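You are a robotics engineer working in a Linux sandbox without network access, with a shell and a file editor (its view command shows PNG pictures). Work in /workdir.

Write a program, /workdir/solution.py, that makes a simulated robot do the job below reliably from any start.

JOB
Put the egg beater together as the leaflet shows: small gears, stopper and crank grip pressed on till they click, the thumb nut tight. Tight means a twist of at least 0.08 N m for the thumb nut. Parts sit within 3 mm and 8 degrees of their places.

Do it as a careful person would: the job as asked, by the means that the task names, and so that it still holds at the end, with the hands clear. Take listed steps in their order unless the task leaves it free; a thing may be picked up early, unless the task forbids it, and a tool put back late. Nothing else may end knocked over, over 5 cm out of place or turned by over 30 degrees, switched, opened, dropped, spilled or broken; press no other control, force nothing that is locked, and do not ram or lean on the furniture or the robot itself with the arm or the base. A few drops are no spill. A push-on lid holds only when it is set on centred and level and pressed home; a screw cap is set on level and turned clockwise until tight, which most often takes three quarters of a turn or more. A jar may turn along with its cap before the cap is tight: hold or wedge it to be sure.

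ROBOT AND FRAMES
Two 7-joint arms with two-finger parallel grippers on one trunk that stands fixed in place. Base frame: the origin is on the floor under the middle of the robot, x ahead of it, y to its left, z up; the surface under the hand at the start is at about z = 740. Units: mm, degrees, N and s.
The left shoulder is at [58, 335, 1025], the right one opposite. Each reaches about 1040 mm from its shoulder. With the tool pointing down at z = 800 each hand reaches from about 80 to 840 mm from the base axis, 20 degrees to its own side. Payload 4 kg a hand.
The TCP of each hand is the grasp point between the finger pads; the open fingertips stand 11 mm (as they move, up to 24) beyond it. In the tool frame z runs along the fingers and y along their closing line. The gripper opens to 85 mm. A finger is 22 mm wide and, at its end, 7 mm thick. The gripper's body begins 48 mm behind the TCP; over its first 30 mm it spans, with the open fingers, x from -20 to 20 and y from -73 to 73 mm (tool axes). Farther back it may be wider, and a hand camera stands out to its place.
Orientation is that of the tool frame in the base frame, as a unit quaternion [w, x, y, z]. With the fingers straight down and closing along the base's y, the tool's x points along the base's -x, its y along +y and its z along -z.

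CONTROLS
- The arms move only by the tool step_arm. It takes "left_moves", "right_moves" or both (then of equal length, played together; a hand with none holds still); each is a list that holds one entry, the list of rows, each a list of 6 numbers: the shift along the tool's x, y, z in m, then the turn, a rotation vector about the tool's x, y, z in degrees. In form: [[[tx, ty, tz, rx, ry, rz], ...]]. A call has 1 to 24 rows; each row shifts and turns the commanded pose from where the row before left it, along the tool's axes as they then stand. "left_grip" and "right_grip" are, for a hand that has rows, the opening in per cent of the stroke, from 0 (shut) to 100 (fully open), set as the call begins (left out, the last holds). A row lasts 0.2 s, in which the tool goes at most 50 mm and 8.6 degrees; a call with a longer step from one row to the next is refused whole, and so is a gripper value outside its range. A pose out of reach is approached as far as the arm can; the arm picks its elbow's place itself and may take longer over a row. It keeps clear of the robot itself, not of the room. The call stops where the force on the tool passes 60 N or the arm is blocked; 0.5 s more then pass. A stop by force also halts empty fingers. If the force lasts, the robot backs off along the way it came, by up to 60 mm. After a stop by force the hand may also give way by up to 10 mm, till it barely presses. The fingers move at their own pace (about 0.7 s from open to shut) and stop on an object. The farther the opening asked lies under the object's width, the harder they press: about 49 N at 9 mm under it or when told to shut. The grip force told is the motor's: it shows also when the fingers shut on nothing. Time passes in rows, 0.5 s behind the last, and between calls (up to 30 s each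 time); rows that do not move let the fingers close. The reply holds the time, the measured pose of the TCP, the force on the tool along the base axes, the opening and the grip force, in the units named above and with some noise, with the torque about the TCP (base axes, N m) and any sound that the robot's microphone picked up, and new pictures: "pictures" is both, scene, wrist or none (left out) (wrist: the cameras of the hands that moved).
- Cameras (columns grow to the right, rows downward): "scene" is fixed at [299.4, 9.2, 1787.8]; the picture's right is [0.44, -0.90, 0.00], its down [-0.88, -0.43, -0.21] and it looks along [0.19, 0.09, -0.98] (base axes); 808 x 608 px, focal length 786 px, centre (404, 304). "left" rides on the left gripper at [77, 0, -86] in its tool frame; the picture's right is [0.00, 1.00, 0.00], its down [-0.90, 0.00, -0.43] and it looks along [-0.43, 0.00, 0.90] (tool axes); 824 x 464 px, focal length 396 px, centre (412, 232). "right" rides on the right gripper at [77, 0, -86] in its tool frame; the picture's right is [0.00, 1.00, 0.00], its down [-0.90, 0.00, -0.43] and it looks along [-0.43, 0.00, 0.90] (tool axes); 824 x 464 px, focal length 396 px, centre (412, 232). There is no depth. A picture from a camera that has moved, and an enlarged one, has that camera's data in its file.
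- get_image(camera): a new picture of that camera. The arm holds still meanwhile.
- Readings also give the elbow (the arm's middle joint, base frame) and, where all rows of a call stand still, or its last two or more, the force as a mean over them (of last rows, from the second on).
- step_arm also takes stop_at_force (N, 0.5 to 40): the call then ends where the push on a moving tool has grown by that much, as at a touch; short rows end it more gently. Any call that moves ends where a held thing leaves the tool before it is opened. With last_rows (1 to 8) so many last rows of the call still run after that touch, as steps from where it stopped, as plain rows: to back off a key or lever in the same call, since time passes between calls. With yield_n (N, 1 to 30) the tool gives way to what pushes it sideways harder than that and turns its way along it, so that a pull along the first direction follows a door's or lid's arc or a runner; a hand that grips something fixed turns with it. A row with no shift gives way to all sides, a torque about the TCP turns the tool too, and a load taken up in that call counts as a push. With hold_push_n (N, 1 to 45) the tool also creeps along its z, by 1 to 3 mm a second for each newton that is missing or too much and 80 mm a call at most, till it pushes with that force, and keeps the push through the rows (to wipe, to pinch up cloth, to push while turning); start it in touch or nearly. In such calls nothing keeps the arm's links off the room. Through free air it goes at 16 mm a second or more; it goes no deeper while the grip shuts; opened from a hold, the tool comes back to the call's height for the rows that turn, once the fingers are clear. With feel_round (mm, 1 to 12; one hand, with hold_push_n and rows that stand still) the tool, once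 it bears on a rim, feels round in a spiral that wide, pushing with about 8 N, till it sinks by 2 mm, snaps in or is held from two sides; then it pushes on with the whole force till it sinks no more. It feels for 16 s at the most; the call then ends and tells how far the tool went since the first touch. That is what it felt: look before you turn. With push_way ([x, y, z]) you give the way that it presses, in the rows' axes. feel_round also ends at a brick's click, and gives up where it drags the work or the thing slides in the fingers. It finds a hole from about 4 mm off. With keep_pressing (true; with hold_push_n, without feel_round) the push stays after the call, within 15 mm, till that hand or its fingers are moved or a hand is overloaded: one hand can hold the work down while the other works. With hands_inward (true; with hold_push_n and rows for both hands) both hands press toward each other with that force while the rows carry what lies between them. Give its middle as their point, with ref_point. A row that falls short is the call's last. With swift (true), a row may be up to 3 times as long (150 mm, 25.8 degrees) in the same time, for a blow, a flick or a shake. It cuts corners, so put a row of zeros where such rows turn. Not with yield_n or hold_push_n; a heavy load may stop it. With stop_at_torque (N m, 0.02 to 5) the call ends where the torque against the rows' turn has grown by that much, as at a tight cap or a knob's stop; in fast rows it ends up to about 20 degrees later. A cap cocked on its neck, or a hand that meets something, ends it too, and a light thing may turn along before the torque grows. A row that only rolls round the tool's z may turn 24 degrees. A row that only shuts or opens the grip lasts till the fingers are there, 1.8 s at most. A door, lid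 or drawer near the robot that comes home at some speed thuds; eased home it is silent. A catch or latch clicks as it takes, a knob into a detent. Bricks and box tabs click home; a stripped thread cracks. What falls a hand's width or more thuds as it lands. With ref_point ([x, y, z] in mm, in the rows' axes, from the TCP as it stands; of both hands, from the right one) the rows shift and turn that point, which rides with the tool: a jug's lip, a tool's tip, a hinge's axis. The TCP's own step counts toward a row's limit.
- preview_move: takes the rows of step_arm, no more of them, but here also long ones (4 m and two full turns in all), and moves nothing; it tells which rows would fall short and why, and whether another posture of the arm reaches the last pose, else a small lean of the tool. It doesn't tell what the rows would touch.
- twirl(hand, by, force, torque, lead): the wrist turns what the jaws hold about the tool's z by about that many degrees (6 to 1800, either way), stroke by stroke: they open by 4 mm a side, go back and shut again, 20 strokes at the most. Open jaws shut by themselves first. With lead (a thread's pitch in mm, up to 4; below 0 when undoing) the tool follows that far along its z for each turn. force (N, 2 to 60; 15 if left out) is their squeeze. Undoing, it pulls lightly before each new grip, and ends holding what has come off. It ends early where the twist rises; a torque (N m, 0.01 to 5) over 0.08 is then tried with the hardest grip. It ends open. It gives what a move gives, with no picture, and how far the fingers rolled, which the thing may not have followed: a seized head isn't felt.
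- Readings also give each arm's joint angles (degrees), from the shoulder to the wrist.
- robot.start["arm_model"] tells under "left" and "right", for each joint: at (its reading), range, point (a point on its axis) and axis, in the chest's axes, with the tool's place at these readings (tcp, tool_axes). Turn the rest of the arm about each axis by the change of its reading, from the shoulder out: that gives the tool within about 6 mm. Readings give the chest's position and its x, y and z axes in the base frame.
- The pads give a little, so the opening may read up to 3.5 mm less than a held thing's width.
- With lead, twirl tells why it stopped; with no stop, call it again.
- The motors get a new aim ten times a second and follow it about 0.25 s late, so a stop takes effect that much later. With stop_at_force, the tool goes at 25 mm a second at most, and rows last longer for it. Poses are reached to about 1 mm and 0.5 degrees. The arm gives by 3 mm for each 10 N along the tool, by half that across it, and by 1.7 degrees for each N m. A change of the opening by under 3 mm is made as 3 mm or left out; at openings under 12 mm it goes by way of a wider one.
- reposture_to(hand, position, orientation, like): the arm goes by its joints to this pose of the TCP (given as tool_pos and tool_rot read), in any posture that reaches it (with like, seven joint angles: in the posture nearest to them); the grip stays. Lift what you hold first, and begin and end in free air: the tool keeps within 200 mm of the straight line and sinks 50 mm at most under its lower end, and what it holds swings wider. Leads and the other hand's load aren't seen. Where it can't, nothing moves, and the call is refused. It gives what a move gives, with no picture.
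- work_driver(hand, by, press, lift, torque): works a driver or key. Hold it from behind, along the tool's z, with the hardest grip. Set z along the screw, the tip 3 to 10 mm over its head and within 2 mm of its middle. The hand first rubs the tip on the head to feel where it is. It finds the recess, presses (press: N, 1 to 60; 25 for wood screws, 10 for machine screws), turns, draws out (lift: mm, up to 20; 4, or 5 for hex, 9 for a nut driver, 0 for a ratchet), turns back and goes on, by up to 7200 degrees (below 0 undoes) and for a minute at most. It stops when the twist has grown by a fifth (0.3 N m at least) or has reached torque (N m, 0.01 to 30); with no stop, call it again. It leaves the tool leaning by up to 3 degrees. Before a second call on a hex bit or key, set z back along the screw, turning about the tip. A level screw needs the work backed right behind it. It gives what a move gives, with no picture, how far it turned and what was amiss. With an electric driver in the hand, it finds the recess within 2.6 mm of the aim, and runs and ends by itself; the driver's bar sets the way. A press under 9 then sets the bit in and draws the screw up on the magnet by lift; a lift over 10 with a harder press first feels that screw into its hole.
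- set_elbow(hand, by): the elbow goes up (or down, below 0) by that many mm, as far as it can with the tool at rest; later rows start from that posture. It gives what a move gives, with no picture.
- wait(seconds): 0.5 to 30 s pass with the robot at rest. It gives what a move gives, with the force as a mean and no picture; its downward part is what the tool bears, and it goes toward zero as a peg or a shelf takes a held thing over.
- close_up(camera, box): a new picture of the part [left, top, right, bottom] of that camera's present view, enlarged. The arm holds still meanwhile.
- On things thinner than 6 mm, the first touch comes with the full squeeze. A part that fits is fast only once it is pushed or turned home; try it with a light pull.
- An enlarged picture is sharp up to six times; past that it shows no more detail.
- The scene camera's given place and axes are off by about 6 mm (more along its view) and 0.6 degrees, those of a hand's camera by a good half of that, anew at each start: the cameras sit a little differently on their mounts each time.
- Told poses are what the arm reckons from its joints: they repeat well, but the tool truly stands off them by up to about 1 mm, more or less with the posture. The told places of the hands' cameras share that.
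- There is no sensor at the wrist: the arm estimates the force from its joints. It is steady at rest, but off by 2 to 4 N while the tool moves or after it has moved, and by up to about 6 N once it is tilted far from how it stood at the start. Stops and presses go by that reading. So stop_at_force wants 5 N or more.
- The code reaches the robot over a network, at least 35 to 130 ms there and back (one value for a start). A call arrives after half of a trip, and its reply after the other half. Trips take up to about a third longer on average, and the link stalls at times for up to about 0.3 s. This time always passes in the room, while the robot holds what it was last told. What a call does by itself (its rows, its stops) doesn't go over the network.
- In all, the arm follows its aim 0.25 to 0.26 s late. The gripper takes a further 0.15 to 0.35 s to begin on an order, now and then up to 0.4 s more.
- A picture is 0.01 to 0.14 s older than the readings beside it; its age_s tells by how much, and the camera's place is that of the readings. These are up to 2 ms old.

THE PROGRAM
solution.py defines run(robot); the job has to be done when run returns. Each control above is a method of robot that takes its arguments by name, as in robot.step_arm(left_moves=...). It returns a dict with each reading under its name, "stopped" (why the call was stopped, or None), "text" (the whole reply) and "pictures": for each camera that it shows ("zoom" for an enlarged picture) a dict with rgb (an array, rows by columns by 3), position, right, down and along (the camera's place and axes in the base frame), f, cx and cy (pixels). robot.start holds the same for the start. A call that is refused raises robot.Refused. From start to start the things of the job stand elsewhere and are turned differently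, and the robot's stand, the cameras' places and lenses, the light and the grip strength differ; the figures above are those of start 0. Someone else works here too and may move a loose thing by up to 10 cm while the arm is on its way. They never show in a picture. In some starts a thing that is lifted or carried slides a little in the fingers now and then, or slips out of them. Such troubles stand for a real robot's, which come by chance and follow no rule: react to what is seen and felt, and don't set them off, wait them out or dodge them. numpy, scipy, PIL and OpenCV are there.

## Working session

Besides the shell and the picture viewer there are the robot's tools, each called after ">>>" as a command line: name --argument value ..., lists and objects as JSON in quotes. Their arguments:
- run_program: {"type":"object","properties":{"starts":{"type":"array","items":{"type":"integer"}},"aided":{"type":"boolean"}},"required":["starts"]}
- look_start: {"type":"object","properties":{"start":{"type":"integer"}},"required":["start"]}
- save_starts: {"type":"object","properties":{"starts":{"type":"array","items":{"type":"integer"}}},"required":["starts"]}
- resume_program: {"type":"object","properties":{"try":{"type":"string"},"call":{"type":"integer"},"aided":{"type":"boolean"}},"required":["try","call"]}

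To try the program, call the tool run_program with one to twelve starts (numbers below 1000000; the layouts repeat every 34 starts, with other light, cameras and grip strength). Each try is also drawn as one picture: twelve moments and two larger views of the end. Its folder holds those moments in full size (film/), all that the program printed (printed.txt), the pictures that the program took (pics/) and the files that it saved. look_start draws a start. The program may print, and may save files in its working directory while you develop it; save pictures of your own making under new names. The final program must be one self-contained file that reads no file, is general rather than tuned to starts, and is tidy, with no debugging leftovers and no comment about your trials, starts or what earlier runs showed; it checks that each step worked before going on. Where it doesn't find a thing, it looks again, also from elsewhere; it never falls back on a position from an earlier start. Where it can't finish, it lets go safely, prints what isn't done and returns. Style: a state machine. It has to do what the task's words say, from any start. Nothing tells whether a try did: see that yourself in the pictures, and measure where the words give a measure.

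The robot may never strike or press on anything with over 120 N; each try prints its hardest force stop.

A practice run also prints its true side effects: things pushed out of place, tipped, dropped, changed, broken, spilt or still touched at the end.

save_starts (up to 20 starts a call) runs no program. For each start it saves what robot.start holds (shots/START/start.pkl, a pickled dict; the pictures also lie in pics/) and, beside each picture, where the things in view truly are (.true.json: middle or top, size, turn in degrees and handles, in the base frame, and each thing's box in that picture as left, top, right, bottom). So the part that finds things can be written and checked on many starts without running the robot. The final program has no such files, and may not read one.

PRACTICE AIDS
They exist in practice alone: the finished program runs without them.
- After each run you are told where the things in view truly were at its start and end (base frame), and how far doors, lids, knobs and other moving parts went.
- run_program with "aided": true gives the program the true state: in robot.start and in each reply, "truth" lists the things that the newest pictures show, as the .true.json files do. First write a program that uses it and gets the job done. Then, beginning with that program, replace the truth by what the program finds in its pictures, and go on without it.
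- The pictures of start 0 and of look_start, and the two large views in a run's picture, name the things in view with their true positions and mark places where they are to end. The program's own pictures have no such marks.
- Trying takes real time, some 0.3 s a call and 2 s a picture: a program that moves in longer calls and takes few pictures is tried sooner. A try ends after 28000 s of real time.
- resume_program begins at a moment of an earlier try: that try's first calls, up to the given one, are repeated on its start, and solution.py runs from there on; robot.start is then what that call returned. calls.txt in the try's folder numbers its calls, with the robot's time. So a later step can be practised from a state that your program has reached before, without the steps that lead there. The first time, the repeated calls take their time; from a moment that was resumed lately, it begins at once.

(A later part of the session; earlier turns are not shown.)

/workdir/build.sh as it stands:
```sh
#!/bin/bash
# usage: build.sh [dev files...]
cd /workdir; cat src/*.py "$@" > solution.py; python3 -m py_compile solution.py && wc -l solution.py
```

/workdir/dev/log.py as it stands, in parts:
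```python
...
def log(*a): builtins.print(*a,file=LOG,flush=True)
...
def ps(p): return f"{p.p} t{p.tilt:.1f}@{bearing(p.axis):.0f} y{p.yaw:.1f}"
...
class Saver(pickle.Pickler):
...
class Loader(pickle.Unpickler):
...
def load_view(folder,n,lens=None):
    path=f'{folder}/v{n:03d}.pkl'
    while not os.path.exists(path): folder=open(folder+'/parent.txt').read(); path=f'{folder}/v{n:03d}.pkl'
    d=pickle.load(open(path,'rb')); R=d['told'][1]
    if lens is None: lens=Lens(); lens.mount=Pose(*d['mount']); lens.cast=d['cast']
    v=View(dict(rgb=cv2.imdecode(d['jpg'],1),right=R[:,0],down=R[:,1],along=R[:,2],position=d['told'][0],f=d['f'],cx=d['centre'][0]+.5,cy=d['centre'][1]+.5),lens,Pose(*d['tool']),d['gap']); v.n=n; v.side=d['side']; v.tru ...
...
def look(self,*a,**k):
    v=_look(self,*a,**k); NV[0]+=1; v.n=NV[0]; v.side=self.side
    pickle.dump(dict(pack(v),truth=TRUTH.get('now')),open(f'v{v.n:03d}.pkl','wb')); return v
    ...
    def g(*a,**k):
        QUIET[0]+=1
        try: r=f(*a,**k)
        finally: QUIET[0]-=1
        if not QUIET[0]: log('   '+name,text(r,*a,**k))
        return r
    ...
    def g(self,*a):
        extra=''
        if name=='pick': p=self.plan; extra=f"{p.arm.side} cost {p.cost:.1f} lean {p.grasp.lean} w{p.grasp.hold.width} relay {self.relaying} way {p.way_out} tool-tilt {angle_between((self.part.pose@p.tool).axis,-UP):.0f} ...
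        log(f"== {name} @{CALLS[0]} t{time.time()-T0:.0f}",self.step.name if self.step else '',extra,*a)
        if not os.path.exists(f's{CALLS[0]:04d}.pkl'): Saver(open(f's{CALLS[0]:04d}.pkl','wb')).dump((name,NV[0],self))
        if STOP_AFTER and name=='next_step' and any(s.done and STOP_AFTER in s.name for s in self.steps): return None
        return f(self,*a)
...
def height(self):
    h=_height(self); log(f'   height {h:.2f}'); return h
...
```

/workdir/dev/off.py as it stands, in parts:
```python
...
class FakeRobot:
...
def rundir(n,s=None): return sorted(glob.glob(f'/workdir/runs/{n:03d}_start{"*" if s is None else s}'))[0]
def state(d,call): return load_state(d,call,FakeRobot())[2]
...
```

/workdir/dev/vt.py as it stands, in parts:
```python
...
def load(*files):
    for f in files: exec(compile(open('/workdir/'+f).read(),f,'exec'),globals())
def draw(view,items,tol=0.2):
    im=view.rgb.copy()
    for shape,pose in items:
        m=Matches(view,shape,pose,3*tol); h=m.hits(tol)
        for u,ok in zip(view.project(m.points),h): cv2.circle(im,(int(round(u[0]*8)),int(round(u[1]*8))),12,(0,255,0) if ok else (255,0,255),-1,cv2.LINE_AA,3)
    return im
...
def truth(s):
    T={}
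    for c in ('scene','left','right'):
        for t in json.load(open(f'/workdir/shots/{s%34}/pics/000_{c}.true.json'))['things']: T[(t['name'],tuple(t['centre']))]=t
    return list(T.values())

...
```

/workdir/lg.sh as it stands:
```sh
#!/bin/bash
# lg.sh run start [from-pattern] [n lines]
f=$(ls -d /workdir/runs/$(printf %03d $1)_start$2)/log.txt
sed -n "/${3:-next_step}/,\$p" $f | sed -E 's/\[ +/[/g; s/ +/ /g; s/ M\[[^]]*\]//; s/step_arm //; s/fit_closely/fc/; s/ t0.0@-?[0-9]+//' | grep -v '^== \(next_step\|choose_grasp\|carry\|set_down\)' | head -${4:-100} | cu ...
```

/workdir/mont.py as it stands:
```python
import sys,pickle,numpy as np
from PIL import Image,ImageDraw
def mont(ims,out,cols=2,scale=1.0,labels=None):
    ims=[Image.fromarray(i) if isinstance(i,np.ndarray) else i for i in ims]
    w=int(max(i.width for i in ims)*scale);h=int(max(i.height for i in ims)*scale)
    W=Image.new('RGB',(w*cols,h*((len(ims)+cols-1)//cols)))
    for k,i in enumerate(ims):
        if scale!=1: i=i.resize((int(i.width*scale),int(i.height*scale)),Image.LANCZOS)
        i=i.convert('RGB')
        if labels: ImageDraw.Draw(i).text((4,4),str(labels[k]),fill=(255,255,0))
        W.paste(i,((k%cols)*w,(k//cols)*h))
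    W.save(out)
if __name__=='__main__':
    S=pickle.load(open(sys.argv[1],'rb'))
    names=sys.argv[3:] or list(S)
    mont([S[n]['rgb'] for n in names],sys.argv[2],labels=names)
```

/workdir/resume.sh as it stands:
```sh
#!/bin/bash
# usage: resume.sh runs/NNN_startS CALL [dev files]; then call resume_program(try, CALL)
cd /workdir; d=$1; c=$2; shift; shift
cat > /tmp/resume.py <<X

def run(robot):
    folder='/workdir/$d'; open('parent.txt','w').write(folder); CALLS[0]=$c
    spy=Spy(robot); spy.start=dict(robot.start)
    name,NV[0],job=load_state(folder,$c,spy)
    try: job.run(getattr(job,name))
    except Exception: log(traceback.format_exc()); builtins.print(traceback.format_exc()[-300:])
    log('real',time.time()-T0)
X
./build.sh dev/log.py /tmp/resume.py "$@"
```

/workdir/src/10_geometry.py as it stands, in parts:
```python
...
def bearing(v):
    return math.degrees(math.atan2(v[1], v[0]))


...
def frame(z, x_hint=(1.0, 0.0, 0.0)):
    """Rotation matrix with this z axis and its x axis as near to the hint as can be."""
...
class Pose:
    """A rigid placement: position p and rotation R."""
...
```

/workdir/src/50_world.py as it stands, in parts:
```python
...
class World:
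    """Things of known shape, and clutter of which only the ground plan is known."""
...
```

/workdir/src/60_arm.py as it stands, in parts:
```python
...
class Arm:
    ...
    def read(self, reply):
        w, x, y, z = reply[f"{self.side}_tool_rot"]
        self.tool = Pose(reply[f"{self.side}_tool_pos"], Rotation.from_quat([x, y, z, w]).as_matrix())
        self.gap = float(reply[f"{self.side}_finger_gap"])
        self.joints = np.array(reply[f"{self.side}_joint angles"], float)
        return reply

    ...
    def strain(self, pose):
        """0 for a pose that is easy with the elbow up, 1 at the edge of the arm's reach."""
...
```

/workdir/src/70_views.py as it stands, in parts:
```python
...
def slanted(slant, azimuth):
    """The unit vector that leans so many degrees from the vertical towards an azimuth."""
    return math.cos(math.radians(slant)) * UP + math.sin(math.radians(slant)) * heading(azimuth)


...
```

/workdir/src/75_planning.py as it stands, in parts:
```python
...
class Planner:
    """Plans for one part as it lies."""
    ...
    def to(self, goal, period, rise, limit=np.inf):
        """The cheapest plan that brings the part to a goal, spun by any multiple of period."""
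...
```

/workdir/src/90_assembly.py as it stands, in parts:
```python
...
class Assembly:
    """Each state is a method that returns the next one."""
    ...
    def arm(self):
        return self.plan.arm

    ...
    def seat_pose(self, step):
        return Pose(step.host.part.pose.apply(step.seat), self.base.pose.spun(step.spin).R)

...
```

```bash
cd /workdir && cat dev/vt.py | head -70; ls runs | tr '\n' ' '; ./lg.sh 16 3 "locate.*stopper" 40 230
```

```text
# offline helpers
import pickle,sys,inspect,numpy as np
from scipy.optimize import least_squares
np.set_printoptions(precision=2,suppress=True,linewidth=160)
sys.path.insert(0,'/workdir')
from mont import mont
def load(*files):
    for f in files: exec(compile(open('/workdir/'+f).read(),f,'exec'),globals())
def draw(view,items,tol=0.2):
    im=view.rgb.copy()
    for shape,pose in items:
        m=Matches(view,shape,pose,3*tol); h=m.hits(tol)
        for u,ok in zip(view.project(m.points),h): cv2.circle(im,(int(round(u[0]*8)),int(round(u[1]*8))),12,(0,255,0) if ok else (255,0,255),-1,cv2.LINE_AA,3)
    return im
def fitdims(builder,free,poses,views,fixed={},reaches=(1.5,1.,.7,.5,.4,.3,.3),mount=None,verbose=True,prior=0.3):
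    """poses: one per view (free) or a single shared pose"""
    par={k:v.default for k,v in inspect.signature(builder).parameters.items()}; par.update(fixed)
    single=not isinstance(poses,list); poses=[poses] if single else list(poses)
    for reach in reaches:
        sh=builder(**par); data=[]
        for i,v in enumerate(views):
            pose=poses[0 if single else i]; eye=pose.local(v.camera.p)
            P,T,ex=sh.edges(eye); m=Matches(v,sh,pose,reach)
            W=pose.apply(P); idx=np.array([np.argmin(((W-q)**2).sum(1)) for q in m.points],int)
            J=[]
            for k in free:
                p2=dict(par); p2[k]+=0.01; P2=builder(**p2).edges(eye)[0]
                J.append((((P2-P)[idx]@pose.R.T)*m.normals).sum(1)/0.01 if len(P2)==len(P) else np.zeros(len(idx)))
            A=np.zeros((len(idx),6*len(poses))); j=0 if single else i
            A[:,6*j:6*j+6]=motion_rows(m.points,m.normals,pose.p)
            own=-motion_rows(v.told.local(m.points),m.normals@v.told.R,v.told.local(v.camera.p))*(mount is not None)
            data.append((m,np.hstack([np.array(J).T.reshape(len(idx),-1),own,A])))
        A=np.vstack([d[1] for d in data]); off=np.concatenate([d[0].offsets for d in data])
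        damp=np.array([prior]*len(free)+[.05]*3+[2e3]*3+[.01,.01,.01,1,1,1]*len(poses)); st=np.zeros(A.shape[1])
        for _ in range(4):
            w=np.concatenate([m.weights(m.offsets-a@st) for m,a in data]); st=np.linalg.solve((A.T*w)@A+np.diag(damp),(A.T*w)@off)
        for k,s in zip(free,st): par[k]+=s
        n=len(free)
        if mount is not None:
            b=mount.nudged(st[n:n+6]); mount.p,mount.R=b.p,b.R
        poses=[p.nudged(st[n+6+6*i:n+12+6*i]) for i,p in enumerate(poses)]
    if verbose: print(builder.__name__,{k:round(float(par[k]),2) for k in free},'agree',[round(agreement(builder(**par),poses[0 if single else i],[v]),2) for i,v in enumerate(views)])
    return par,(poses[0] if single else poses)
def rv(R): return np.degrees(Rotation.from_matrix(R).as_rotvec())
import glob,json
def load_all(upto='99'): load(*[f[9:] for f in sorted(glob.glob('/workdir/src/*.py')) if f[13:15]<=upto])
def unpack(d,mounts=None):
    R=d['told'][1]
    pic=dict(rgb=cv2.imdecode(d['jpg'],1),right=R[:,0],down=R[:,1],along=R[:,2],position=d['told'][0],f=d['f'],cx=d['centre'][0]+.5,cy=d['centre'][1]+.5)
    L=Lens(); L.mount=Pose(*d['mount']); L.cast=d.get('cast',L.cast)
    v=View(pic,mounts[d['side']] if mounts else L,Pose(*d['tool']) if d['tool'] else None,d['gap']); v.side=d['side']; return v
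def truth(s):
    T={}
    for c in ('scene','left','right'):
        for t in json.load(open(f'/workdir/shots/{s%34}/pics/000_{c}.true.json'))['things']: T[(t['name'],tuple(t['centre']))]=t
    return list(T.values())

def agreement(shape,pose,views,tol=.25,screens=()):
    h=np.concatenate([Matches(v,shape,pose,3*tol,screens).hits(tol) for v in views]); return h.sum()/max(len(h),30)
003_start0 004_start4 005_start10 005_start16 005_start30 005_start31 005_start4 005_start5 006_start8 007_start3 010_start3 011_start11 012_start34 012_start38 012_start39 012_start44 012_start50 012_start51 012_start56 012_start57 012_start59 012_start60 012_start62 012_start65 013_start3 014_start10 014_start15 014_start16 014_start17 014_start18 014_start25 014_start26 014_start30 014_start31 014_start4 014_start45 014_start5 015_start3 015_start8 016_start3 016_start8 == locate @245 t487 stopper pressed in 
 recognise stopper v58,59 0.97 [636.89 -118.29 747.53] y0.2
== pick @252 t497 stopper pressed in right cost 0.1 lean 0 w24 relay False way [0. 0. 1.] tool-tilt 0
 #254 r {'right_gri': 40.0} -> [637.6 -120.8 865.2] F[-0.9 0. -0.3] gap 34.1 g0.0 
 #255 r {'right_gri': 40.0} -> [637. -118.4 823. ] F[0.4 -1. 1.7] gap 34.1 g0.1 
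 fc stopper v60 f3 [636.69 -118.16 747.54] y0.2 d[-0.2 0.13 0.01] a0.0 ok 0.97
 #258 r {'stop_at_f': 10.0} -> [636.6 -117.3 778.6] F[0.9 0.2 0.8] gap 34.1 g0.0 
 #259 r {'right_gri': 0.0} -> [636.6 -117.4 778.6] F[1.2 -0.6 0.8] gap 22.8 g42.9 
== align @262 t510 stopper pressed in 
 fc deck v61 f4 [541.71 -95.41 835.6 ] y91.4 d[-0.19 -3.01 2.68] a2.1 ok 0.26
 fc stopper v62 f6 [580.83 -26.8 840.57] t9.4@75 y14.9 d[-1.43 -2.71 -1.57] a9.4 ok 0.74
 height 8.25
 #266 r {'stop_at_f': 7.0} -> [580.7 -28.2 864.1] F[0.4 -0.8 2.7] gap 22.8 g43.0 stopped in row 9 (right hand): the force on the tool changed by as much as was asked; the commanded pose now lies on the row's line, as far along as 
 height 0.88
 #267 r {'right_gri': 40.0} -> [580.7 -28.2 864. ] F[0.9 -0.6 2.1] gap 34.3 g0.0 
== press @268 t521 stopper pressed in 
 #270 r {'right_gri': 0.0} -> [579.7 -25.2 896.9] F[1.6 -0.1 1.6] gap 0.0 g30.5 
 #271 r {'stop_at_f': 6.0} -> [579.8 -25.6 874.9] F[-1.1 0. 6.4] gap 0.0 g32.3 
 #272 r {'hold_push': 45.0} -> [582.2 -20.8 874.3] F[-7.2 -4.4 44.6] gap 0.0 g33.2 
== check @273 t539 stopper pressed in 
 fc stopper v63,64 f4 [584.24 -22.58 832.53] y6.8 d[4.27 2.85 1.92] a8.1 ok 0.96
== locate @279 t544 crank wheel on the post 
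 recognise crank wheel v65,66 0.86 [452.19 229.87 748.37] y16.0
== pick @287 t557 crank wheel on the post left cost 0.4 lean 0 w30 relay False way [0. 0. 1.] tool-tilt 0
 #289 l {'left_grip': 47.1} -> [452.8 229.7 829.5] F[-0.3 -0.7 2. ] gap 40.1 g0.0 
 fc crank wheel v67 f3 [452.45 229.34 748.37] y16.1 d[0.25 -0.53 0. ] a0.0 ok 0.87
 #292 l {'stop_at_f': 10.0} -> [452.3 229.3 784.3] F[0.8 0.3 0.7] gap 40.1 g0.0 
 #293 l {'left_grip': 0.0} -> [452.4 229.4 784.4] F[1.6 -0.1 0.3] gap 30.0 g42.9 
== align @296 t573 crank wheel on the post 
 fc deck v68 f4 [532.39 -94.89 835.24] y89.5 d[-9.32 0.52 -0.36] a2.0 ok 0.25
 fc crank wheel v69 f6 [543.45 -94.47 884.49] t0.3@-173 y91.5 d[0.55 -0.21 -1.08] a0.3 ok 0.85
 height 40.85
 #300 l {'stop_at_f': 7.0} -> [532.4 -95.6 910.7] F[1.1 1. 1.7] gap 30.0 g43.3 stopped in row 5 (left hand): the force on the tool changed by as much as was asked; the commanded pose now lies on the row's line, as far along as the
 height 34.35
 #301 l {'left_grip': 47.1} -> [532. -95.4 910.8] F[1.4 1.1 1.4] gap 39.6 g0.0 
== check @302 t585 crank wheel on the post 
 fc crank wheel v70,71 f4 [532.01 -94.19 840.16] y90.2 d[-0.38 0.7 0.91] a0.8 ok 0.13
== locate @310 t595 collar on the post 
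 recognise collar v72,73 0.82 [372.58 82.23 748.31] y0.2
== pick @318 t607 collar on the post right cost 0.5 lean 0 w26 relay False way [0. 0. 1.] tool-tilt 0
```

View /workdir/start0/pics/000_scene.png

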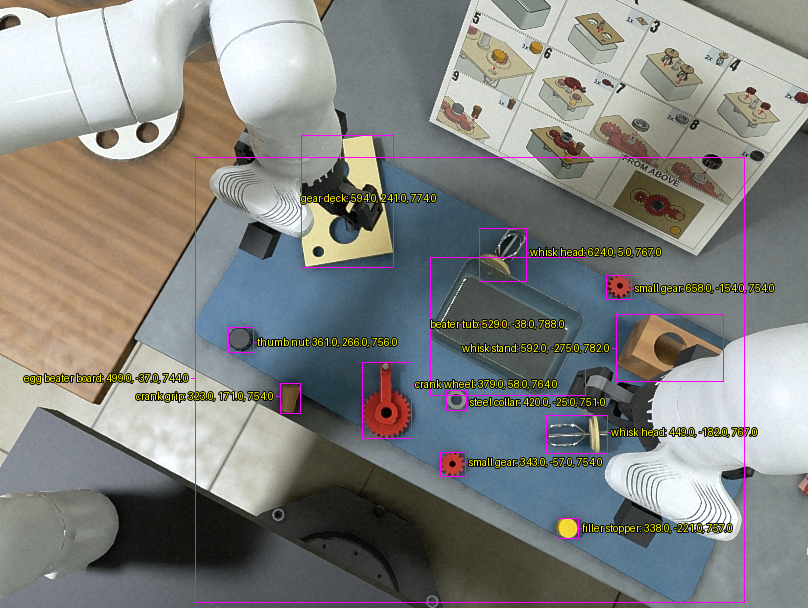

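```bash
cd /workdir && cat > /tmp/a.py <<'E'
exec(open('/workdir/dev/off.py').read())
d=rundir(16,3)
ims=[]
for call,n in ((262,61),(296,68)):
    job=state(d,call); v=load_view(d,n)
    deck=job.base
    print(ps(deck.pose), [ (t['name'],t['centre'],t.get('turn')) for t in (v.truth or []) if 'deck' in t['name'] or 'tub' in t['name']])
    ims.append(draw(v,[(deck.shape,deck.pose)],0.5))
mont(ims,'/workdir/v/a.png',2,1.0)
E
python3 /tmp/a.py; ./lg.sh 16 3 "next_step" 75 200 | grep -v '^ #.*right_gri\|^ #.*left_grip'
```

```text
[541.9  -92.4  832.92] t0.0@0 y89.3 [('beater tub', [542.0, -94.0, 788.0], None), ('gear deck', [542.0, -93.0, 848.0], None)]
[541.71 -95.41 835.6 ] t0.0@0 y91.4 [('beater tub', [542.0, -93.0, 788.0], None), ('gear deck', [541.0, -92.0, 848.0], None)]
== locate @80 t158 deck on the tub 
 fc deck v23,24 f3 [615.03 192.33 759. ] y-81.2 d[-0.1 -0.24 0. ] a0.0 ok 0.91
 fc tub v25 f3 [540.08 -91.04 748. ] y89.5 d[-0.65 1.42 0. ] a0.1 ok 0.85
== pick @89 t180 deck on the tub left cost 0.4 lean 0 w14 relay False way [0. 0. 1.] tool-tilt 0
 #90 preview short
 fc deck v26 f3 [614.88 192.45 758.99] y-81.1 d[-0.15 0.12 -0.01] a0.0 ok 0.91
 #96 l {'stop_at_f': 10.0} -> [614.6 192. 791.2] F[1.1 -0.4 -0.1] gap 24.7 g0.0 
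 #99 preview short
== align @102 t198 deck on the tub 
 fc deck v27 f6 [541.1 -91.58 850.13] t0.3@-178 y89.2 d[0.77 0.14 0.03] a0.3 ok 0.92
 height 9.92
 #105 l {'stop_at_f': 7.0} -> [539.8 -91.2 865.1] F[0.2 -0.7 2.5] gap 13.9 g43.1 
 height -0.08
== check @107 t206 deck on the tub 
 fc deck v28,29 f4 [541.23 -92.13 832.71] y89.4 d[1.15 -1.09 -0.29] a0.1 ok 0.92
== locate @115 t214 first whisk in its hole 
 recognise whisk v30,31 0.76 [357.03 -201.8 772.05] t79.5@86 y-3.3
== pick @121 t223 first whisk in its hole left cost 2.7 lean 30 w8 relay False way [0. 0. 1.] tool-tilt 50
 fc whisk v32 f3 [355.7 -201.23 771.83] t79.5@86 y-3.3 d[-1.33 0.57 -0.22] a0.0 ok 0.91
 #128 l {'stop_at_f': 10.0} -> [358.4 -171.1 782.9] F[1.7 0.8 2. ] gap 17.5 g0.1 
== align @132 t240 first whisk in its hole 
 fc deck v33 f4 [540.88 -91.2 832.72] y89.4 d[-0.36 0.94 0.01] a0.0 ok 0.88
 fc whisk v34 f6 [543.95 -48.46 902.56] t0.3@145 y-133.8 d[1.34 -0.43 -0.16] a1.8 ok 0.88
 height 65.57
 #136 l {'stop_at_f': 7.0} -> [535.6 -42.8 876. ] F[0.7 0.5 -0.1] gap 7.9 g42.5 
 #137 l {'stop_at_f': 7.0} -> [536. -43.1 864.4] F[1.1 -0.4 3.8] gap 7.9 g43.0 
 height -0.28
== check @139 t254 first whisk in its hole 
 fc whisk v35,36 f4 [542.57 -47.05 832.85] y-130.3 d[1.23 0.15 0.13] a3.5 ok 0.85
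== locate @148 t274 second whisk in its hole 
 recognise whisk v37,38 0.85 [497.7 -267.6 771.53] t79.5@-20 y47.8
== pick @154 t281 second whisk in its hole right cost 3.5 lean -50 w8 relay False way [0. 0. 1.] tool-tilt 31
 fc whisk v39 f3 [498.08 -267.64 771.53] t79.5@-20 y49.3 d[0.38 -0.04 -0. ] a1.6 ok 0.78
 #159 r {'stop_at_f': 10.0} -> [522.4 -279.9 787.1] F[-0.6 -1.6 -0.6] gap 17.5 g0.1 
 #162 preview short
== align @165 t300 second whisk in its hole 
 fc deck v40 f4 [541.24 -92.53 832.59] y89.5 d[0.36 -1.33 -0.13] a0.1 ok 0.88
 fc whisk v41 f6 [541.66 -136.65 901.28] t1.2@22 y110.4 d[1.1 -1.41 -0.93] a6.1 ok 0.82
 height 65.08
 #169 r {'stop_at_f': 7.0} -> [538.9 -146.5 875. ] F[0. -1.7 1. ] gap 7.9 g43.0 
 #170 r {'stop_at_f': 7.0} -> [538.9 -146.8 863.6] F[-1. 0.7 3. ] gap 7.9 g42.6 stopped in row 13 (right hand): the force on the tool changed by as much as was asked; the commanded pose now lies on th
 height 0.60
== check @172 t313 second whisk in its hole 
 fc whisk v42,43 f4 [540.63 -136.78 832.42] y110.0 d[-0.22 -0.25 -0.18] a0.4 ok 0.78
== locate @178 t319 first small gear pressed on 
 recognise small gear v44,45 0.97 [494.94 -387.58 747.95] y7.2
== pick @184 t325 first small gear pressed on right cost 0.0 lean 0 w31 relay False way [0. 0. 1.] tool-tilt 0
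 fc small gear v46 f3 [495.29 -387.56 747.97] y7.2 d[0.34 0.03 0.02] a0.0 ok 0.99
 #189 r {'stop_at_f': 10.0} -> [495.6 -388.4 773.9] F[2.5 0.3 1.2] gap 41.3 g0.0 
 #192 preview short
== align @195 t345 first small gear pressed on 
 fc deck v47 f4 [541.16 -92.26 832.79] y89.4 d[-0.07 0.28 0.19] a0.1 ok 0.91
 fc small gear v48 f6 [546.01 -49.69 858.76] t9.0@118 y100.9 d[2.15 -1.66 0.39] a9.7 ok 0.39
 fc whisk v48 f3 [542.45 -47.03 832.91] y-129.7 d[-0.4 1.08 0. ] a0.6 ok 0.80
 height 14.49
 #199 r {'stop_at_f': 7.0} -> [541.4 -49.2 867.1] F[-0.4 -0.9 2.4] gap 26.9 g42.8 stopped in row 14 (right hand): the force on the tool changed by as much as was asked; the commanded pose now lies on 
 height 4.69
== press @201 t359 first small gear pressed on 
 #204 r {'stop_at_f': 6.0} -> [542.9 -48. 874.7] F[0.7 -1.1 2.9] gap 0.0 g33.0 
 #205 r {'hold_push': 45.0} -> [543.8 -46.5 873.5] F[-6. -7.4 44. ] gap 0.0 g32.6 heard: snap
== check @206 t381 first small gear pressed on 
```

View /workdir/v/a.png

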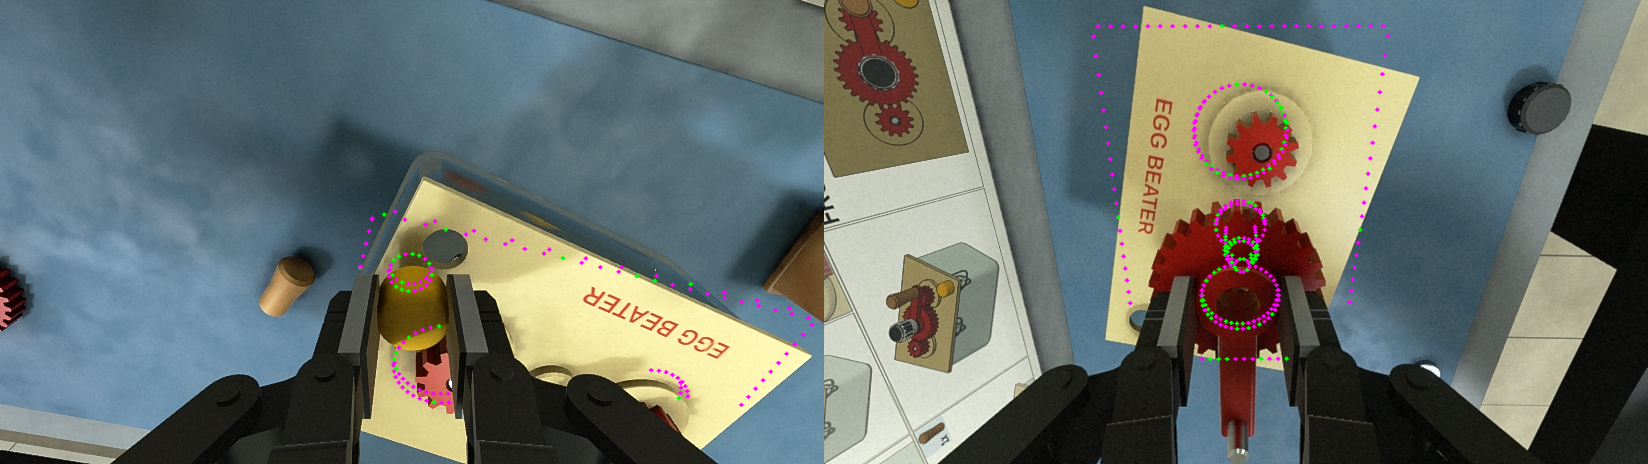

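```bash
cd /workdir && ./lg.sh 16 3 "check @206" 24 220 | grep -v '^ #.*right_gri\|^ #.*left_grip'; cat > /tmp/a.py <<'E'
exec(open('/workdir/dev/off.py').read())
d=rundir(16,3)
for n in (47,49,50,53,54,55,56,57,61):
    v=load_view(d,n)
    print(n,[ {k:t[k] for k in t if k not in('box','handles')} for t in (v.truth or []) if 'deck' in t['name'] or 'tub' in t['name']])
E
python3 /tmp/a.py
```

```text
== check @206 t381 first small gear pressed on 
 fc small gear v49,50 f4 [541.17 -48.81 837.23] y106.0 d[-1.27 -1.79 0.32] a1.6 ok 0.98
== locate @212 t387 second small gear pressed on 
 recognise small gear v51,52 0.96 [637.06 -53.34 748.21] y10.8
== pick @218 t394 second small gear pressed on right cost 0.2 lean 0 w31 relay False way [0. 0. 1.] tool-tilt 0
 fc small gear v53 f3 [637.33 -53.45 748.2 ] y10.8 d[0.27 -0.11 -0.01] a0.0 ok 1.00
 #223 r {'stop_at_f': 10.0} -> [637.5 -53.2 774.2] F[0.3 -0.2 -1.6] gap 41.3 g0.2 
== align @227 t407 second small gear pressed on 
 fc deck v54 f4 [541.9 -92.4 832.92] y89.3 d[0.74 -0.14 0.14] a0.1 ok 0.74
 fc small gear v55 f6 [540.66 -135.18 857.74] t0.4@43 y-45.5 d[0.33 0.87 -0.26] a0.3 ok 0.93
 fc whisk v55 f3 [541.12 -136.3 832.75] y109.7 d[-0.05 0.34 0. ] a0.1 ok 0.83
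 height 14.60
 #231 r {'stop_at_f': 7.0} -> [540.9 -137.2 873.8] F[0.6 -0.4 1.2] gap 25.9 g43.2 stopped in row 7 (right hand): the force on the tool changed by as much as was asked; the commanded pose now lies on the row's line, as fa
 height 10.70
 #232 r {'hold_push': 12.0, 'feel_roun': 5.0, 'push_way': [np.float64(-0.004157571770107681), np.float64(0.004765509152557289), np.float64(0.9999800020597882)]} -> [532.5 -136.4 863.4] F[2. -2.3 1.8] gap 25.9 g42.7 stopp
 height 0.29
== press @234 t462 second small gear pressed on 
 #237 r {'stop_at_f': 6.0} -> [541.2 -136.1 873.5] F[1. -2.6 5.5] gap 0.0 g32.8 
 #238 r {'hold_push': 45.0} -> [542.2 -135.9 873.2] F[-8.2 -7.5 44.9] gap 0.0 g33.0 
== check @239 t481 second small gear pressed on 
47 [{'name': 'beater tub', 'centre': [540.0, -92.0, 788.0], 'size': [170.0, 110.0, 80.0], 'yaw': -90.0, 'tilt': 0, 'foot_top_z': [748.0, 828.0]}, {'name': 'gear deck', 'centre': [540.0, -92.0, 848.0], 'size': [174.0, 120.0, 53.0], 'yaw': 90.0, 'tilt': 0, 'foot_top_z': [822.0, 874.0]}]
49 [{'name': 'beater tub', 'centre': [540.0, -92.0, 788.0], 'size': [170.0, 110.0, 80.0], 'yaw': -90.0, 'tilt': 0, 'foot_top_z': [748.0, 828.0]}, {'name': 'gear deck', 'centre': [541.0, -91.0, 848.0], 'size': [174.0, 120.0, 53.0], 'yaw': 90.0, 'tilt': 0, 'foot_top_z': [822.0, 874.0]}]
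50 [{'name': 'beater tub', 'centre': [540.0, -92.0, 788.0], 'size': [170.0, 110.0, 80.0], 'yaw': -90.0, 'tilt': 0, 'foot_top_z': [748.0, 828.0]}, {'name': 'gear deck', 'centre': [541.0, -91.0, 848.0], 'size': [174.0, 120.0, 53.0], 'yaw': 90.0, 'tilt': 0, 'foot_top_z': [822.0, 874.0]}]
53 [{'name': 'beater tub', 'centre': [540.0, -92.0, 788.0], 'size': [170.0, 110.0, 80.0], 'yaw': -90.0, 'tilt': 0, 'foot_top_z': [748.0, 828.0]}, {'name': 'gear deck', 'centre': [541.0, -91.0, 848.0], 'size': [174.0, 120.0, 53.0], 'yaw': 90.0, 'tilt': 0, 'foot_top_z': [822.0, 874.0]}]
54 [{'name': 'beater tub', 'centre': [540.0, -92.0, 788.0], 'size': [170.0, 110.0, 80.0], 'yaw': -90.0, 'tilt': 0, 'foot_top_z': [748.0, 828.0]}, {'name': 'gear deck', 'centre': [541.0, -91.0, 848.0], 'size': [174.0, 120.0, 53.0], 'yaw': 90.0, 'tilt': 0, 'foot_top_z': [822.0, 874.0]}]
55 [{'name': 'beater tub', 'centre': [540.0, -92.0, 788.0], 'size': [170.0, 110.0, 80.0], 'yaw': -90.0, 'tilt': 0, 'foot_top_z': [748.0, 828.0]}, {'name': 'gear deck', 'centre': [541.0, -91.0, 848.0], 'size': [174.0, 120.0, 53.0], 'yaw': 90.0, 'tilt': 0, 'foot_top_z': [822.0, 874.0]}]
56 [{'name': 'beater tub', 'centre': [542.0, -94.0, 788.0], 'size': [170.0, 110.0, 80.0], 'yaw': -101.0, 'tilt': 0, 'foot_top_z': [748.0, 828.0]}, {'name': 'gear deck', 'centre': [542.0, -93.0, 848.0], 'size': [174.0, 120.0, 53.0], 'yaw': 79.0, 'tilt': 0, 'foot_top_z': [822.0, 874.0]}]
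57 [{'name': 'beater tub', 'centre': [542.0, -94.0, 788.0], 'size': [170.0, 110.0, 80.0], 'yaw': -101.0, 'tilt': 0, 'foot_top_z': [748.0, 828.0]}, {'name': 'gear deck', 'centre': [542.0, -93.0, 848.0], 'size': [174.0, 120.0, 53.0], 'yaw': 79.0, 'tilt': 0, 'foot_top_z': [822.0, 874.0]}]
61 [{'name': 'beater tub', 'centre': [542.0, -94.0, 788.0], 'size': [170.0, 110.0, 80.0], 'yaw': -101.0, 'tilt': 0, 'foot_top_z': [748.0, 828.0]}, {'name': 'gear deck', 'centre': [542.0, -93.0, 848.0], 'size': [174.0, 120.0, 53.0], 'yaw': 79.0, 'tilt': 0, 'foot_top_z': [822.0, 874.0]}]
```

```bash
cd /workdir && grep -h '#232\|#231' runs/016_start3/log.txt | cut -c1-900; echo; ./lg.sh 16 8 "next_step" 200 250 | grep  'height\|feel\|== align\|fc \|twirl\|hold_push' | tail -62 | cut -c1-420
```

```text
   #231 step_arm r {'stop_at_f': 7.0} -> [ 540.9 -137.2  873.8] F[ 0.6 -0.4  1.2] M[0.2  0.29 0.14] gap 25.9 g43.2 stopped in row 7 (right hand): the force on the tool changed by as much as was asked; the commanded pose now lies on the row's line, as far along as the tool got stopped in row 7 (right hand): the force on the tool changed by as much as was asked; the commanded pose now lies on the row's line, as far along as the tool got
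   #232 step_arm r {'hold_push': 12.0, 'feel_roun': 5.0, 'push_way': [np.float64(-0.004157571770107681), np.float64(0.004765509152557289), np.float64(0.9999800020597882)]} -> [ 532.5 -136.4  863.4] F[ 2.  -2.3  1.8] M[0.16 0.5  0.01] gap 25.9 g42.7 stopped in row 1 (right hand): it sank and bears again, or is held from two sides; the commanded pose is now the measured one the right tool went since the first touch: [-9.0, 0.6, -1.1] / heard: snap / stopped in row 1 (right hand): it sank and bears again, or is held from two sides; the commanded pose is now the measured one

 height 0.02
 fc whisk v42,43 f4 [647.69 153.9 833.56] y109.4 d[1.18 0.95 0.75] a2.4 ok 0.61
 fc small gear v46 f3 [353.49 -228.67 748.17] y24.4 d[1.66 -0.03 0.07] a0.2 ok 0.97
== align @201 t359 first small gear pressed on 
 fc deck v47 f4 [605.85 165.32 833.1 ] y164.8 d[1.77 0.69 0.28] a0.2 ok 0.87
 fc small gear v48 f6 [564.2 177.96 859.97] t0.2@-175 y179.2 d[0.51 -0.1 -0.2 ] a0.3 ok 0.93
 fc whisk v48 f3 [563.02 178.44 833.95] y76.6 d[-1.79 -0.46 0. ] a0.0 ok 0.83
 height 14.43
 height 0.43
 #211 l {'hold_push': 45.0} -> [564.6 177.9 873.2] F[-10.5 2.7 45.3] gap 0.0 g30.9 heard: snap
 fc small gear v49,50 f4 [564.38 177.9 837.58] y179.6 d[1.36 -0.54 -0.37] a0.2 ok 0.97
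 fc small gear v53 f3 [625.09 34.31 749.14] y24.5 d[0.2 -0.8 -0.03] a0.1 ok 0.98
== align @235 t423 second small gear pressed on 
 fc deck v54 f4 [606.07 165.02 833.79] y164.8 d[0.22 -0.31 0.7 ] a0.0 ok 0.72
 fc small gear v55 f6 [648.35 154.28 858.51] t0.2@-22 y149.8 d[-1.35 -0.67 -0.84] a0.1 ok 0.97
 fc whisk v55 f3 [646.79 153.93 834.54] y108.7 d[-2.92 -0.5 0. ] a0.9 ok 0.62
 height 14.66
 height 0.06
 #245 l {'hold_push': 45.0} -> [648.9 152.6 873.2] F[-11.6 3. 44.1] gap 0.0 g30.9 heard: snap
 fc small gear v56,57 f4 [648.68 153.33 837.47] y149.9 d[1.89 -0.6 -1.07] a0.1 ok 0.98
 fc stopper v60 f3 [541.49 -127.42 747.34] y-0.3 d[1.47 0.7 -0.03] a0.0 ok 1.00
== align @272 t490 stopper pressed in 
 fc deck v61 f4 [606.52 165.65 833.68] y164.7 d[0.45 0.64 -0.12] a0.1 ok 0.67
 fc stopper v62 f6 [549.1 219.54 841.64] t2.5@109 y119.7 d[-0.17 -2.08 -0.61] a2.7 ok 0.89
 height 7.55
 height -0.25
 #282 l {'hold_push': 45.0} -> [551.6 222.5 870. ] F[-12.8 3.9 44.6] gap 0.0 g30.8 heard: snap
 fc stopper v63,64 f4 [551.6 222.45 828.67] y123.7 d[1.04 -0.03 -0. ] a3.9 ok 0.73
 fc crank wheel v67 f3 [375.08 316.23 748.45] y-18.2 d[0.11 -0.56 0.01] a0.0 ok 0.86
== align @306 t552 crank wheel on the post 
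 fc deck v68 f4 [607.51 165.07 833.65] y164.5 d[0.99 -0.58 -0.03] a0.2 ok 0.79
 fc crank wheel v69 f6 [608.14 166.12 885.13] t0.3@-79 y164.9 d[0.77 -0.13 -0.32] a0.4 ok 0.85
 height 40.17
 height 0.57
 fc crank wheel v70,71 f4 [607.74 163.9 837.85] y164.5 d[0.23 -1.18 0.2 ] a0.1 ok 0.82
 fc collar v74 f3 [473.75 166.61 748.36] y16.9 d[0.03 0.89 0.01] a4.8 ok 0.53
== align @334 t596 collar on the post 
 fc deck v75 f4 [607.39 164.04 832.5 ] y164.4 d[-0.12 -1.04 -1.15] a0.1 ok 0.89
 fc collar v76 f6 [607.93 162.9 882.93] t0.3@-108 y148.9 d[0.26 -1.79 -0.72] a0.1 ok 0.82
 height 21.47
 height 1.04
 fc collar v77,78 f4 [607.53 164.12 858. ] y149.0 d[0.14 0.08 2.5 ] a0.1 ok 0.93
 fc thumb nut v81 f3 [666.05 -16.03 748.46] y6.8 d[1.9 0.91 -0.04] a6.0 ok 0.89
== align @366 t644 thumb nut tight 
 fc deck v82 f4 [607.51 164.7 832.74] y164.4 d[0.12 0.66 0.24] a0.0 ok 1.00
 fc thumb nut v83 f6 [606.71 164.65 882.35] t0.1@-29 y-26.6 d[0.24 0.2 -0.51] a3.8 ok 0.89
 height 14.11
 height 9.51
 #371 twirl l {'hand': 'left', 'by': 720, 'force': 20, 'torque': 0.1, 'lead': 1.2} -> [602.3 168.8 916.1] F[-1.2 -0.8 2.8] gap 0.0 g31.0 the grip shut on nothing fingers rolled: 510.0 / strokes: 4 / stopped: the grip shut on nothing
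 height 24.87
 fc thumb nut v84,85 f4 [607.11 161.69 874.64] y-24.2 d[-0.41 -3.01 11.9 ] a2.5 ok 0.77
 fc crank grip v88 f3 [568.02 -84.94 756.76] t85.5@64 y-24.8 d[1.09 -0.48 -0.01] a0.0 ok 0.95
== align @400 t776 crank grip pressed on 
 fc deck v89 f4 [606.28 161.98 834.01] y164.1 d[-1.23 -2.72 1.27] a0.3 ok 0.47
 fc crank grip v90 f6 [552.93 176.37 880.02] t0.5@158 y-154.4 d[0.81 -2.26 1.76] a3.4 ok 0.87
 fc crank wheel v89 f3 [607.26 160.87 838.21] y164.6 d[0.75 0.07 0. ] a0.4 ok 0.40
 height 17.35
 height 15.89
 #405 l {'hold_push': 12.0, 'feel_roun': 5.0, 'push_way': [np.float64(0.7628749111549409), np.float64(0.00196733700742846), np.float64(0.646543114970255)]} -> [547.8 189.9 902.8] F[-10.4 4.8 9.7] gap 22.4 g40.3 the left tool went since the first touc
 height 2.90
 #411 l {'hold_push': 45.0} -> [552.9 175. 915.7] F[-11.6 0.4 45.4] gap 0.0 g30.7 heard: snap
 fc crank grip v91,92 f4 [552.09 176.42 857.16] y-154.7 d[0.74 0.11 0.95] a0.3 ok 0.27
```

```bash
cd /workdir && cat > /tmp/a.py <<'E'
exec(open('/workdir/dev/off.py').read())
out=[]
for s in range(34):
    r=FakeRobot(s); w=World(); arms=[Arm(r,k,w) for k in('left','right')]
    t=[t for t in truth(s) if t['name']=='beater tub']
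    if not t: out.append(f'{s}: none'); continue
    c=t[0]['centre']
    res=[]
    for lean in (0,10,20):
        best=9
        for a in arms:
            b=bearing(np.array(c)-a.shoulder)
            tool=Pose((c[0],c[1],833+30+20+26),frame(-slanted(lean,b+180)))
            best=min(best,a.strain(tool))
        res.append(round(best,2))
    out.append(f'{s}: {c[:2]} sh{arms[0].shoulder.round()} {res}')
print('\n'.join(out))
E
python3 /tmp/a.py
```

```text
0: [529.0, -38.0] sh[  58.  335. 1025.] [0.0, 0.0, 0.0]
1: [503.0, -15.0] sh[  60.  335. 1025.] [0.0, 0.0, 0.0]
2: [656.0, 30.0] sh[  58.  335. 1025.] [0.75, 0.25, 0.0]
3: [540.0, -92.0] sh[  62.  335. 1025.] [0.0, 0.0, 0.0]
4: [609.0, -35.0] sh[  60.  336. 1025.] [0.35, 0.0, 0.0]
5: [454.0, 125.0] sh[  60.  335. 1025.] [0.0, 0.0, 0.0]
6: [526.0, -33.0] sh[  60.  335. 1025.] [0.0, 0.0, 0.0]
7: [580.0, -1.0] sh[  60.  335. 1025.] [0.27, 0.0, 0.0]
8: [606.0, 165.0] sh[  58.  335. 1025.] [0.0, 0.0, 0.0]
9: [525.0, 30.0] sh[  59.  335. 1025.] [0.0, 0.0, 0.0]
10: [425.0, -56.0] sh[  59.  335. 1025.] [0.0, 0.0, 0.0]
11: [746.0, -98.0] sh[  61.  335. 1025.] [1.22, 0.72, 0.2]
12: [578.0, -44.0] sh[  59.  335. 1025.] [0.06, 0.0, 0.0]
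13: [544.0, 117.0] sh[  57.  334. 1025.] [0.0, 0.0, 0.0]
14: [576.0, -186.0] sh[  63.  334. 1025.] [0.0, 0.0, 0.0]
15: [584.0, 109.0] sh[  57.  334. 1025.] [0.0, 0.0, 0.0]
16: [645.0, -129.0] sh[  62.  335. 1025.] [0.25, 0.0, 0.0]
17: [461.0, -40.0] sh[  60.  336. 1025.] [0.0, 0.0, 0.0]
18: [500.0, 43.0] sh[  61.  335. 1025.] [0.0, 0.0, 0.0]
19: [514.0, 2.0] sh[  62.  335. 1025.] [0.0, 0.0, 0.0]
20: [650.0, -134.0] sh[  64.  334. 1025.] [0.3, 0.0, 0.0]
21: [586.0, 26.0] sh[  58.  335. 1025.] [0.21, 0.0, 0.0]
22: [641.0, 41.0] sh[  60.  335. 1025.] [0.56, 0.06, 0.0]
23: [483.0, 48.0] sh[  60.  335. 1025.] [0.0, 0.0, 0.0]
24: [543.0, -3.0] sh[  60.  335. 1025.] [0.0, 0.0, 0.0]
25: [544.0, -89.0] sh[  60.  335. 1025.] [0.0, 0.0, 0.0]
26: [589.0, -135.0] sh[  62.  335. 1025.] [0.0, 0.0, 0.0]
27: [626.0, -63.0] sh[  60.  335. 1025.] [0.37, 0.0, 0.0]
28: [692.0, -30.0] sh[  62.  335. 1025.] [1.0, 0.5, 0.0]
29: [523.0, 54.0] sh[  59.  335. 1025.] [0.0, 0.0, 0.0]
30: [478.0, 22.0] sh[  62.  335. 1025.] [0.0, 0.0, 0.0]
31: [429.0, 54.0] sh[  61.  335. 1025.] [0.0, 0.0, 0.0]
32: [593.0, -41.0] sh[  61.  335. 1025.] [0.19, 0.0, 0.0]
33: [599.0, -82.0] sh[  61.  335. 1025.] [0.08, 0.0, 0.0]
```

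```bash
cd /workdir && grep '^==' runs/016_start8/log.txt | tail -16; ls runs/016_start8/s03[3-9]*; cat > dev/x1.py <<'E'

def choose_grasp(self):
    step, planner = self.step, Planner(self.part, self.arms)
    goal, rise = self.seat_pose(step), step.entry + self.HOVER
    allg=globals()['grasps']
    globals()['grasps']=lambda k:[g for g in allg(k) if g.lean==0]
    self.plan=planner.to(goal, step.period, rise); self.relaying=False
    globals()['grasps']=allg
    return self.pick
Assembly.choose_grasp=choose_grasp
def tr():
    r=JOB[0].robot.get_image(camera='scene')
    log('   truth',[(t['name'][-4:],t['centre'],t['yaw'],t['tilt']) for t in r['truth'] if t['name'] in('thumb nut','gear deck','beater tub')])
JOB=[None]
def tighten(self):
    JOB[0]=self; arm=self.arm
    Saver(open(f's{CALLS[0]:04d}.pkl','wb')).dump(('tighten',NV[0],self)); log('== tighten',CALLS[0])
    tr()
    for k in range(8):
        r=arm.read(self.robot.twirl(hand=arm.side, by=360, force=20, torque=0.12, lead=1.25))
        self.height(); tr()
        v=arm.look((arm.tool@arm.load.pose).p,25)
        if 'stopped' in r['text'] and 'twist' in r['text']: break
    return None
Assembly.tighten=tighten
E
./resume.sh runs/016_start8 346 dev/x1.py
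```

```text
== carry @364 t641 thumb nut tight 
== align @366 t644 thumb nut tight 
== set_down @369 t647 thumb nut tight 
== tighten @370 t651 thumb nut tight 
== check @373 t734 thumb nut tight 
== next_step @379 t743 thumb nut tight 
== locate @379 t743 crank grip pressed on 
== choose_grasp @387 t754 crank grip pressed on 
== pick @387 t755 crank grip pressed on left cost 4.8 lean -50 w23 relay False way [0. 0. 1.] tool-tilt 36
== carry @396 t768 crank grip pressed on 
== align @400 t776 crank grip pressed on 
== set_down @403 t781 crank grip pressed on 
== press @407 t831 crank grip pressed on 
== check @412 t849 crank grip pressed on 
== next_step @418 t855 crank grip pressed on 
== finish @418 t855  
runs/016_start8/s0332.pkl
runs/016_start8/s0334.pkl
runs/016_start8/s0337.pkl
runs/016_start8/s0341.pkl
runs/016_start8/s0347.pkl
runs/016_start8/s0355.pkl
runs/016_start8/s0364.pkl
runs/016_start8/s0366.pkl
runs/016_start8/s0369.pkl
runs/016_start8/s0370.pkl
runs/016_start8/s0373.pkl
runs/016_start8/s0379.pkl
runs/016_start8/s0387.pkl
runs/016_start8/s0396.pkl
2056 solution.py
```

```bash
cd /workdir && ./resume.sh runs/016_start8 355 dev/x1.py
```

```text
2056 solution.py
```

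>>> resume_program --try "016_start8" --call 355 --aided true

```text
start 8: the program ran to its end; ended at 791 s after 42 calls; force stops 0; side effects: beater nut is still touched; picture: runs/017_start8/film.png
truly, at the start (base frame, mm): beater tub middle [606.0, 165.0, 788.0], turned 164.0 degrees; gear deck middle [601.0, 375.0, 774.0], turned 8.0 degrees; whisk head middle [428.0, -55.0, 767.0], turned 43.0 degrees; whisk head middle [465.0, -179.0, 767.0], turned 66.0 degrees; crank wheel middle [392.0, 311.0, 764.0], turned -18.0 degrees; steel collar middle [473.0, 167.0, 751.0], turned -115.0 degrees; small gear middle [352.0, -228.0, 754.0], turned -36.0 degrees; small gear middle [624.0, 35.0, 754.0], turned -126.0 degrees; thumb nut middle [665.0, -16.0, 756.0], turned -85.0 degrees; crank grip middle [575.0, -69.0, 758.0], turned 175.0 degrees; filler stopper middle [541.0, -128.0, 757.0], turned 81.0 degrees; egg beater board middle [509.0, 48.0, 744.0], turned -90.0 degrees; whisk stand middle [609.0, -187.0, 782.0], turned -90.0 degrees
truly, at the end (base frame, mm): beater tub middle [607.0, 164.0, 788.0], turned 164.0 degrees; gear deck middle [608.0, 164.0, 848.0], turned 164.0 degrees; whisk head middle [566.0, 177.0, 810.0], turned 153.0 degrees; whisk head middle [650.0, 153.0, 810.0], turned -160.0 degrees; crank wheel middle [590.0, 169.0, 854.0], turned 161.0 degrees; steel collar middle [608.0, 163.0, 860.0], turned 11.0 degrees; small gear middle [566.0, 177.0, 843.0], turned 120.0 degrees; small gear middle [650.0, 153.0, 843.0], turned -1.0 degrees; thumb nut middle [608.0, 164.0, 874.0], turned 69.0 degrees; crank grip middle [575.0, -69.0, 758.0], turned 175.0 degrees; filler stopper middle [552.0, 221.0, 837.0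], turned -159.0 degrees; egg beater board middle [510.0, 48.0, 744.0], turned -90.0 degrees; red napkin middle [556.0, -522.0, 756.0], its own corners [[517.0, -550.0, 741.0], [461.0, -485.0, 741.0], [537.0, -426.0, 750.0], [666.0, -612.0, 741.0]], 27% lying open; egg beater leaflet middle [840.0, -117.0, 873.0], turned -90.0 degrees; whisk stand middle [609.0, -187.0, 782.0], turned -90.0 degrees; egg bread half middle [380.0, -715.0, 748.0], turned -86.0 degrees
```

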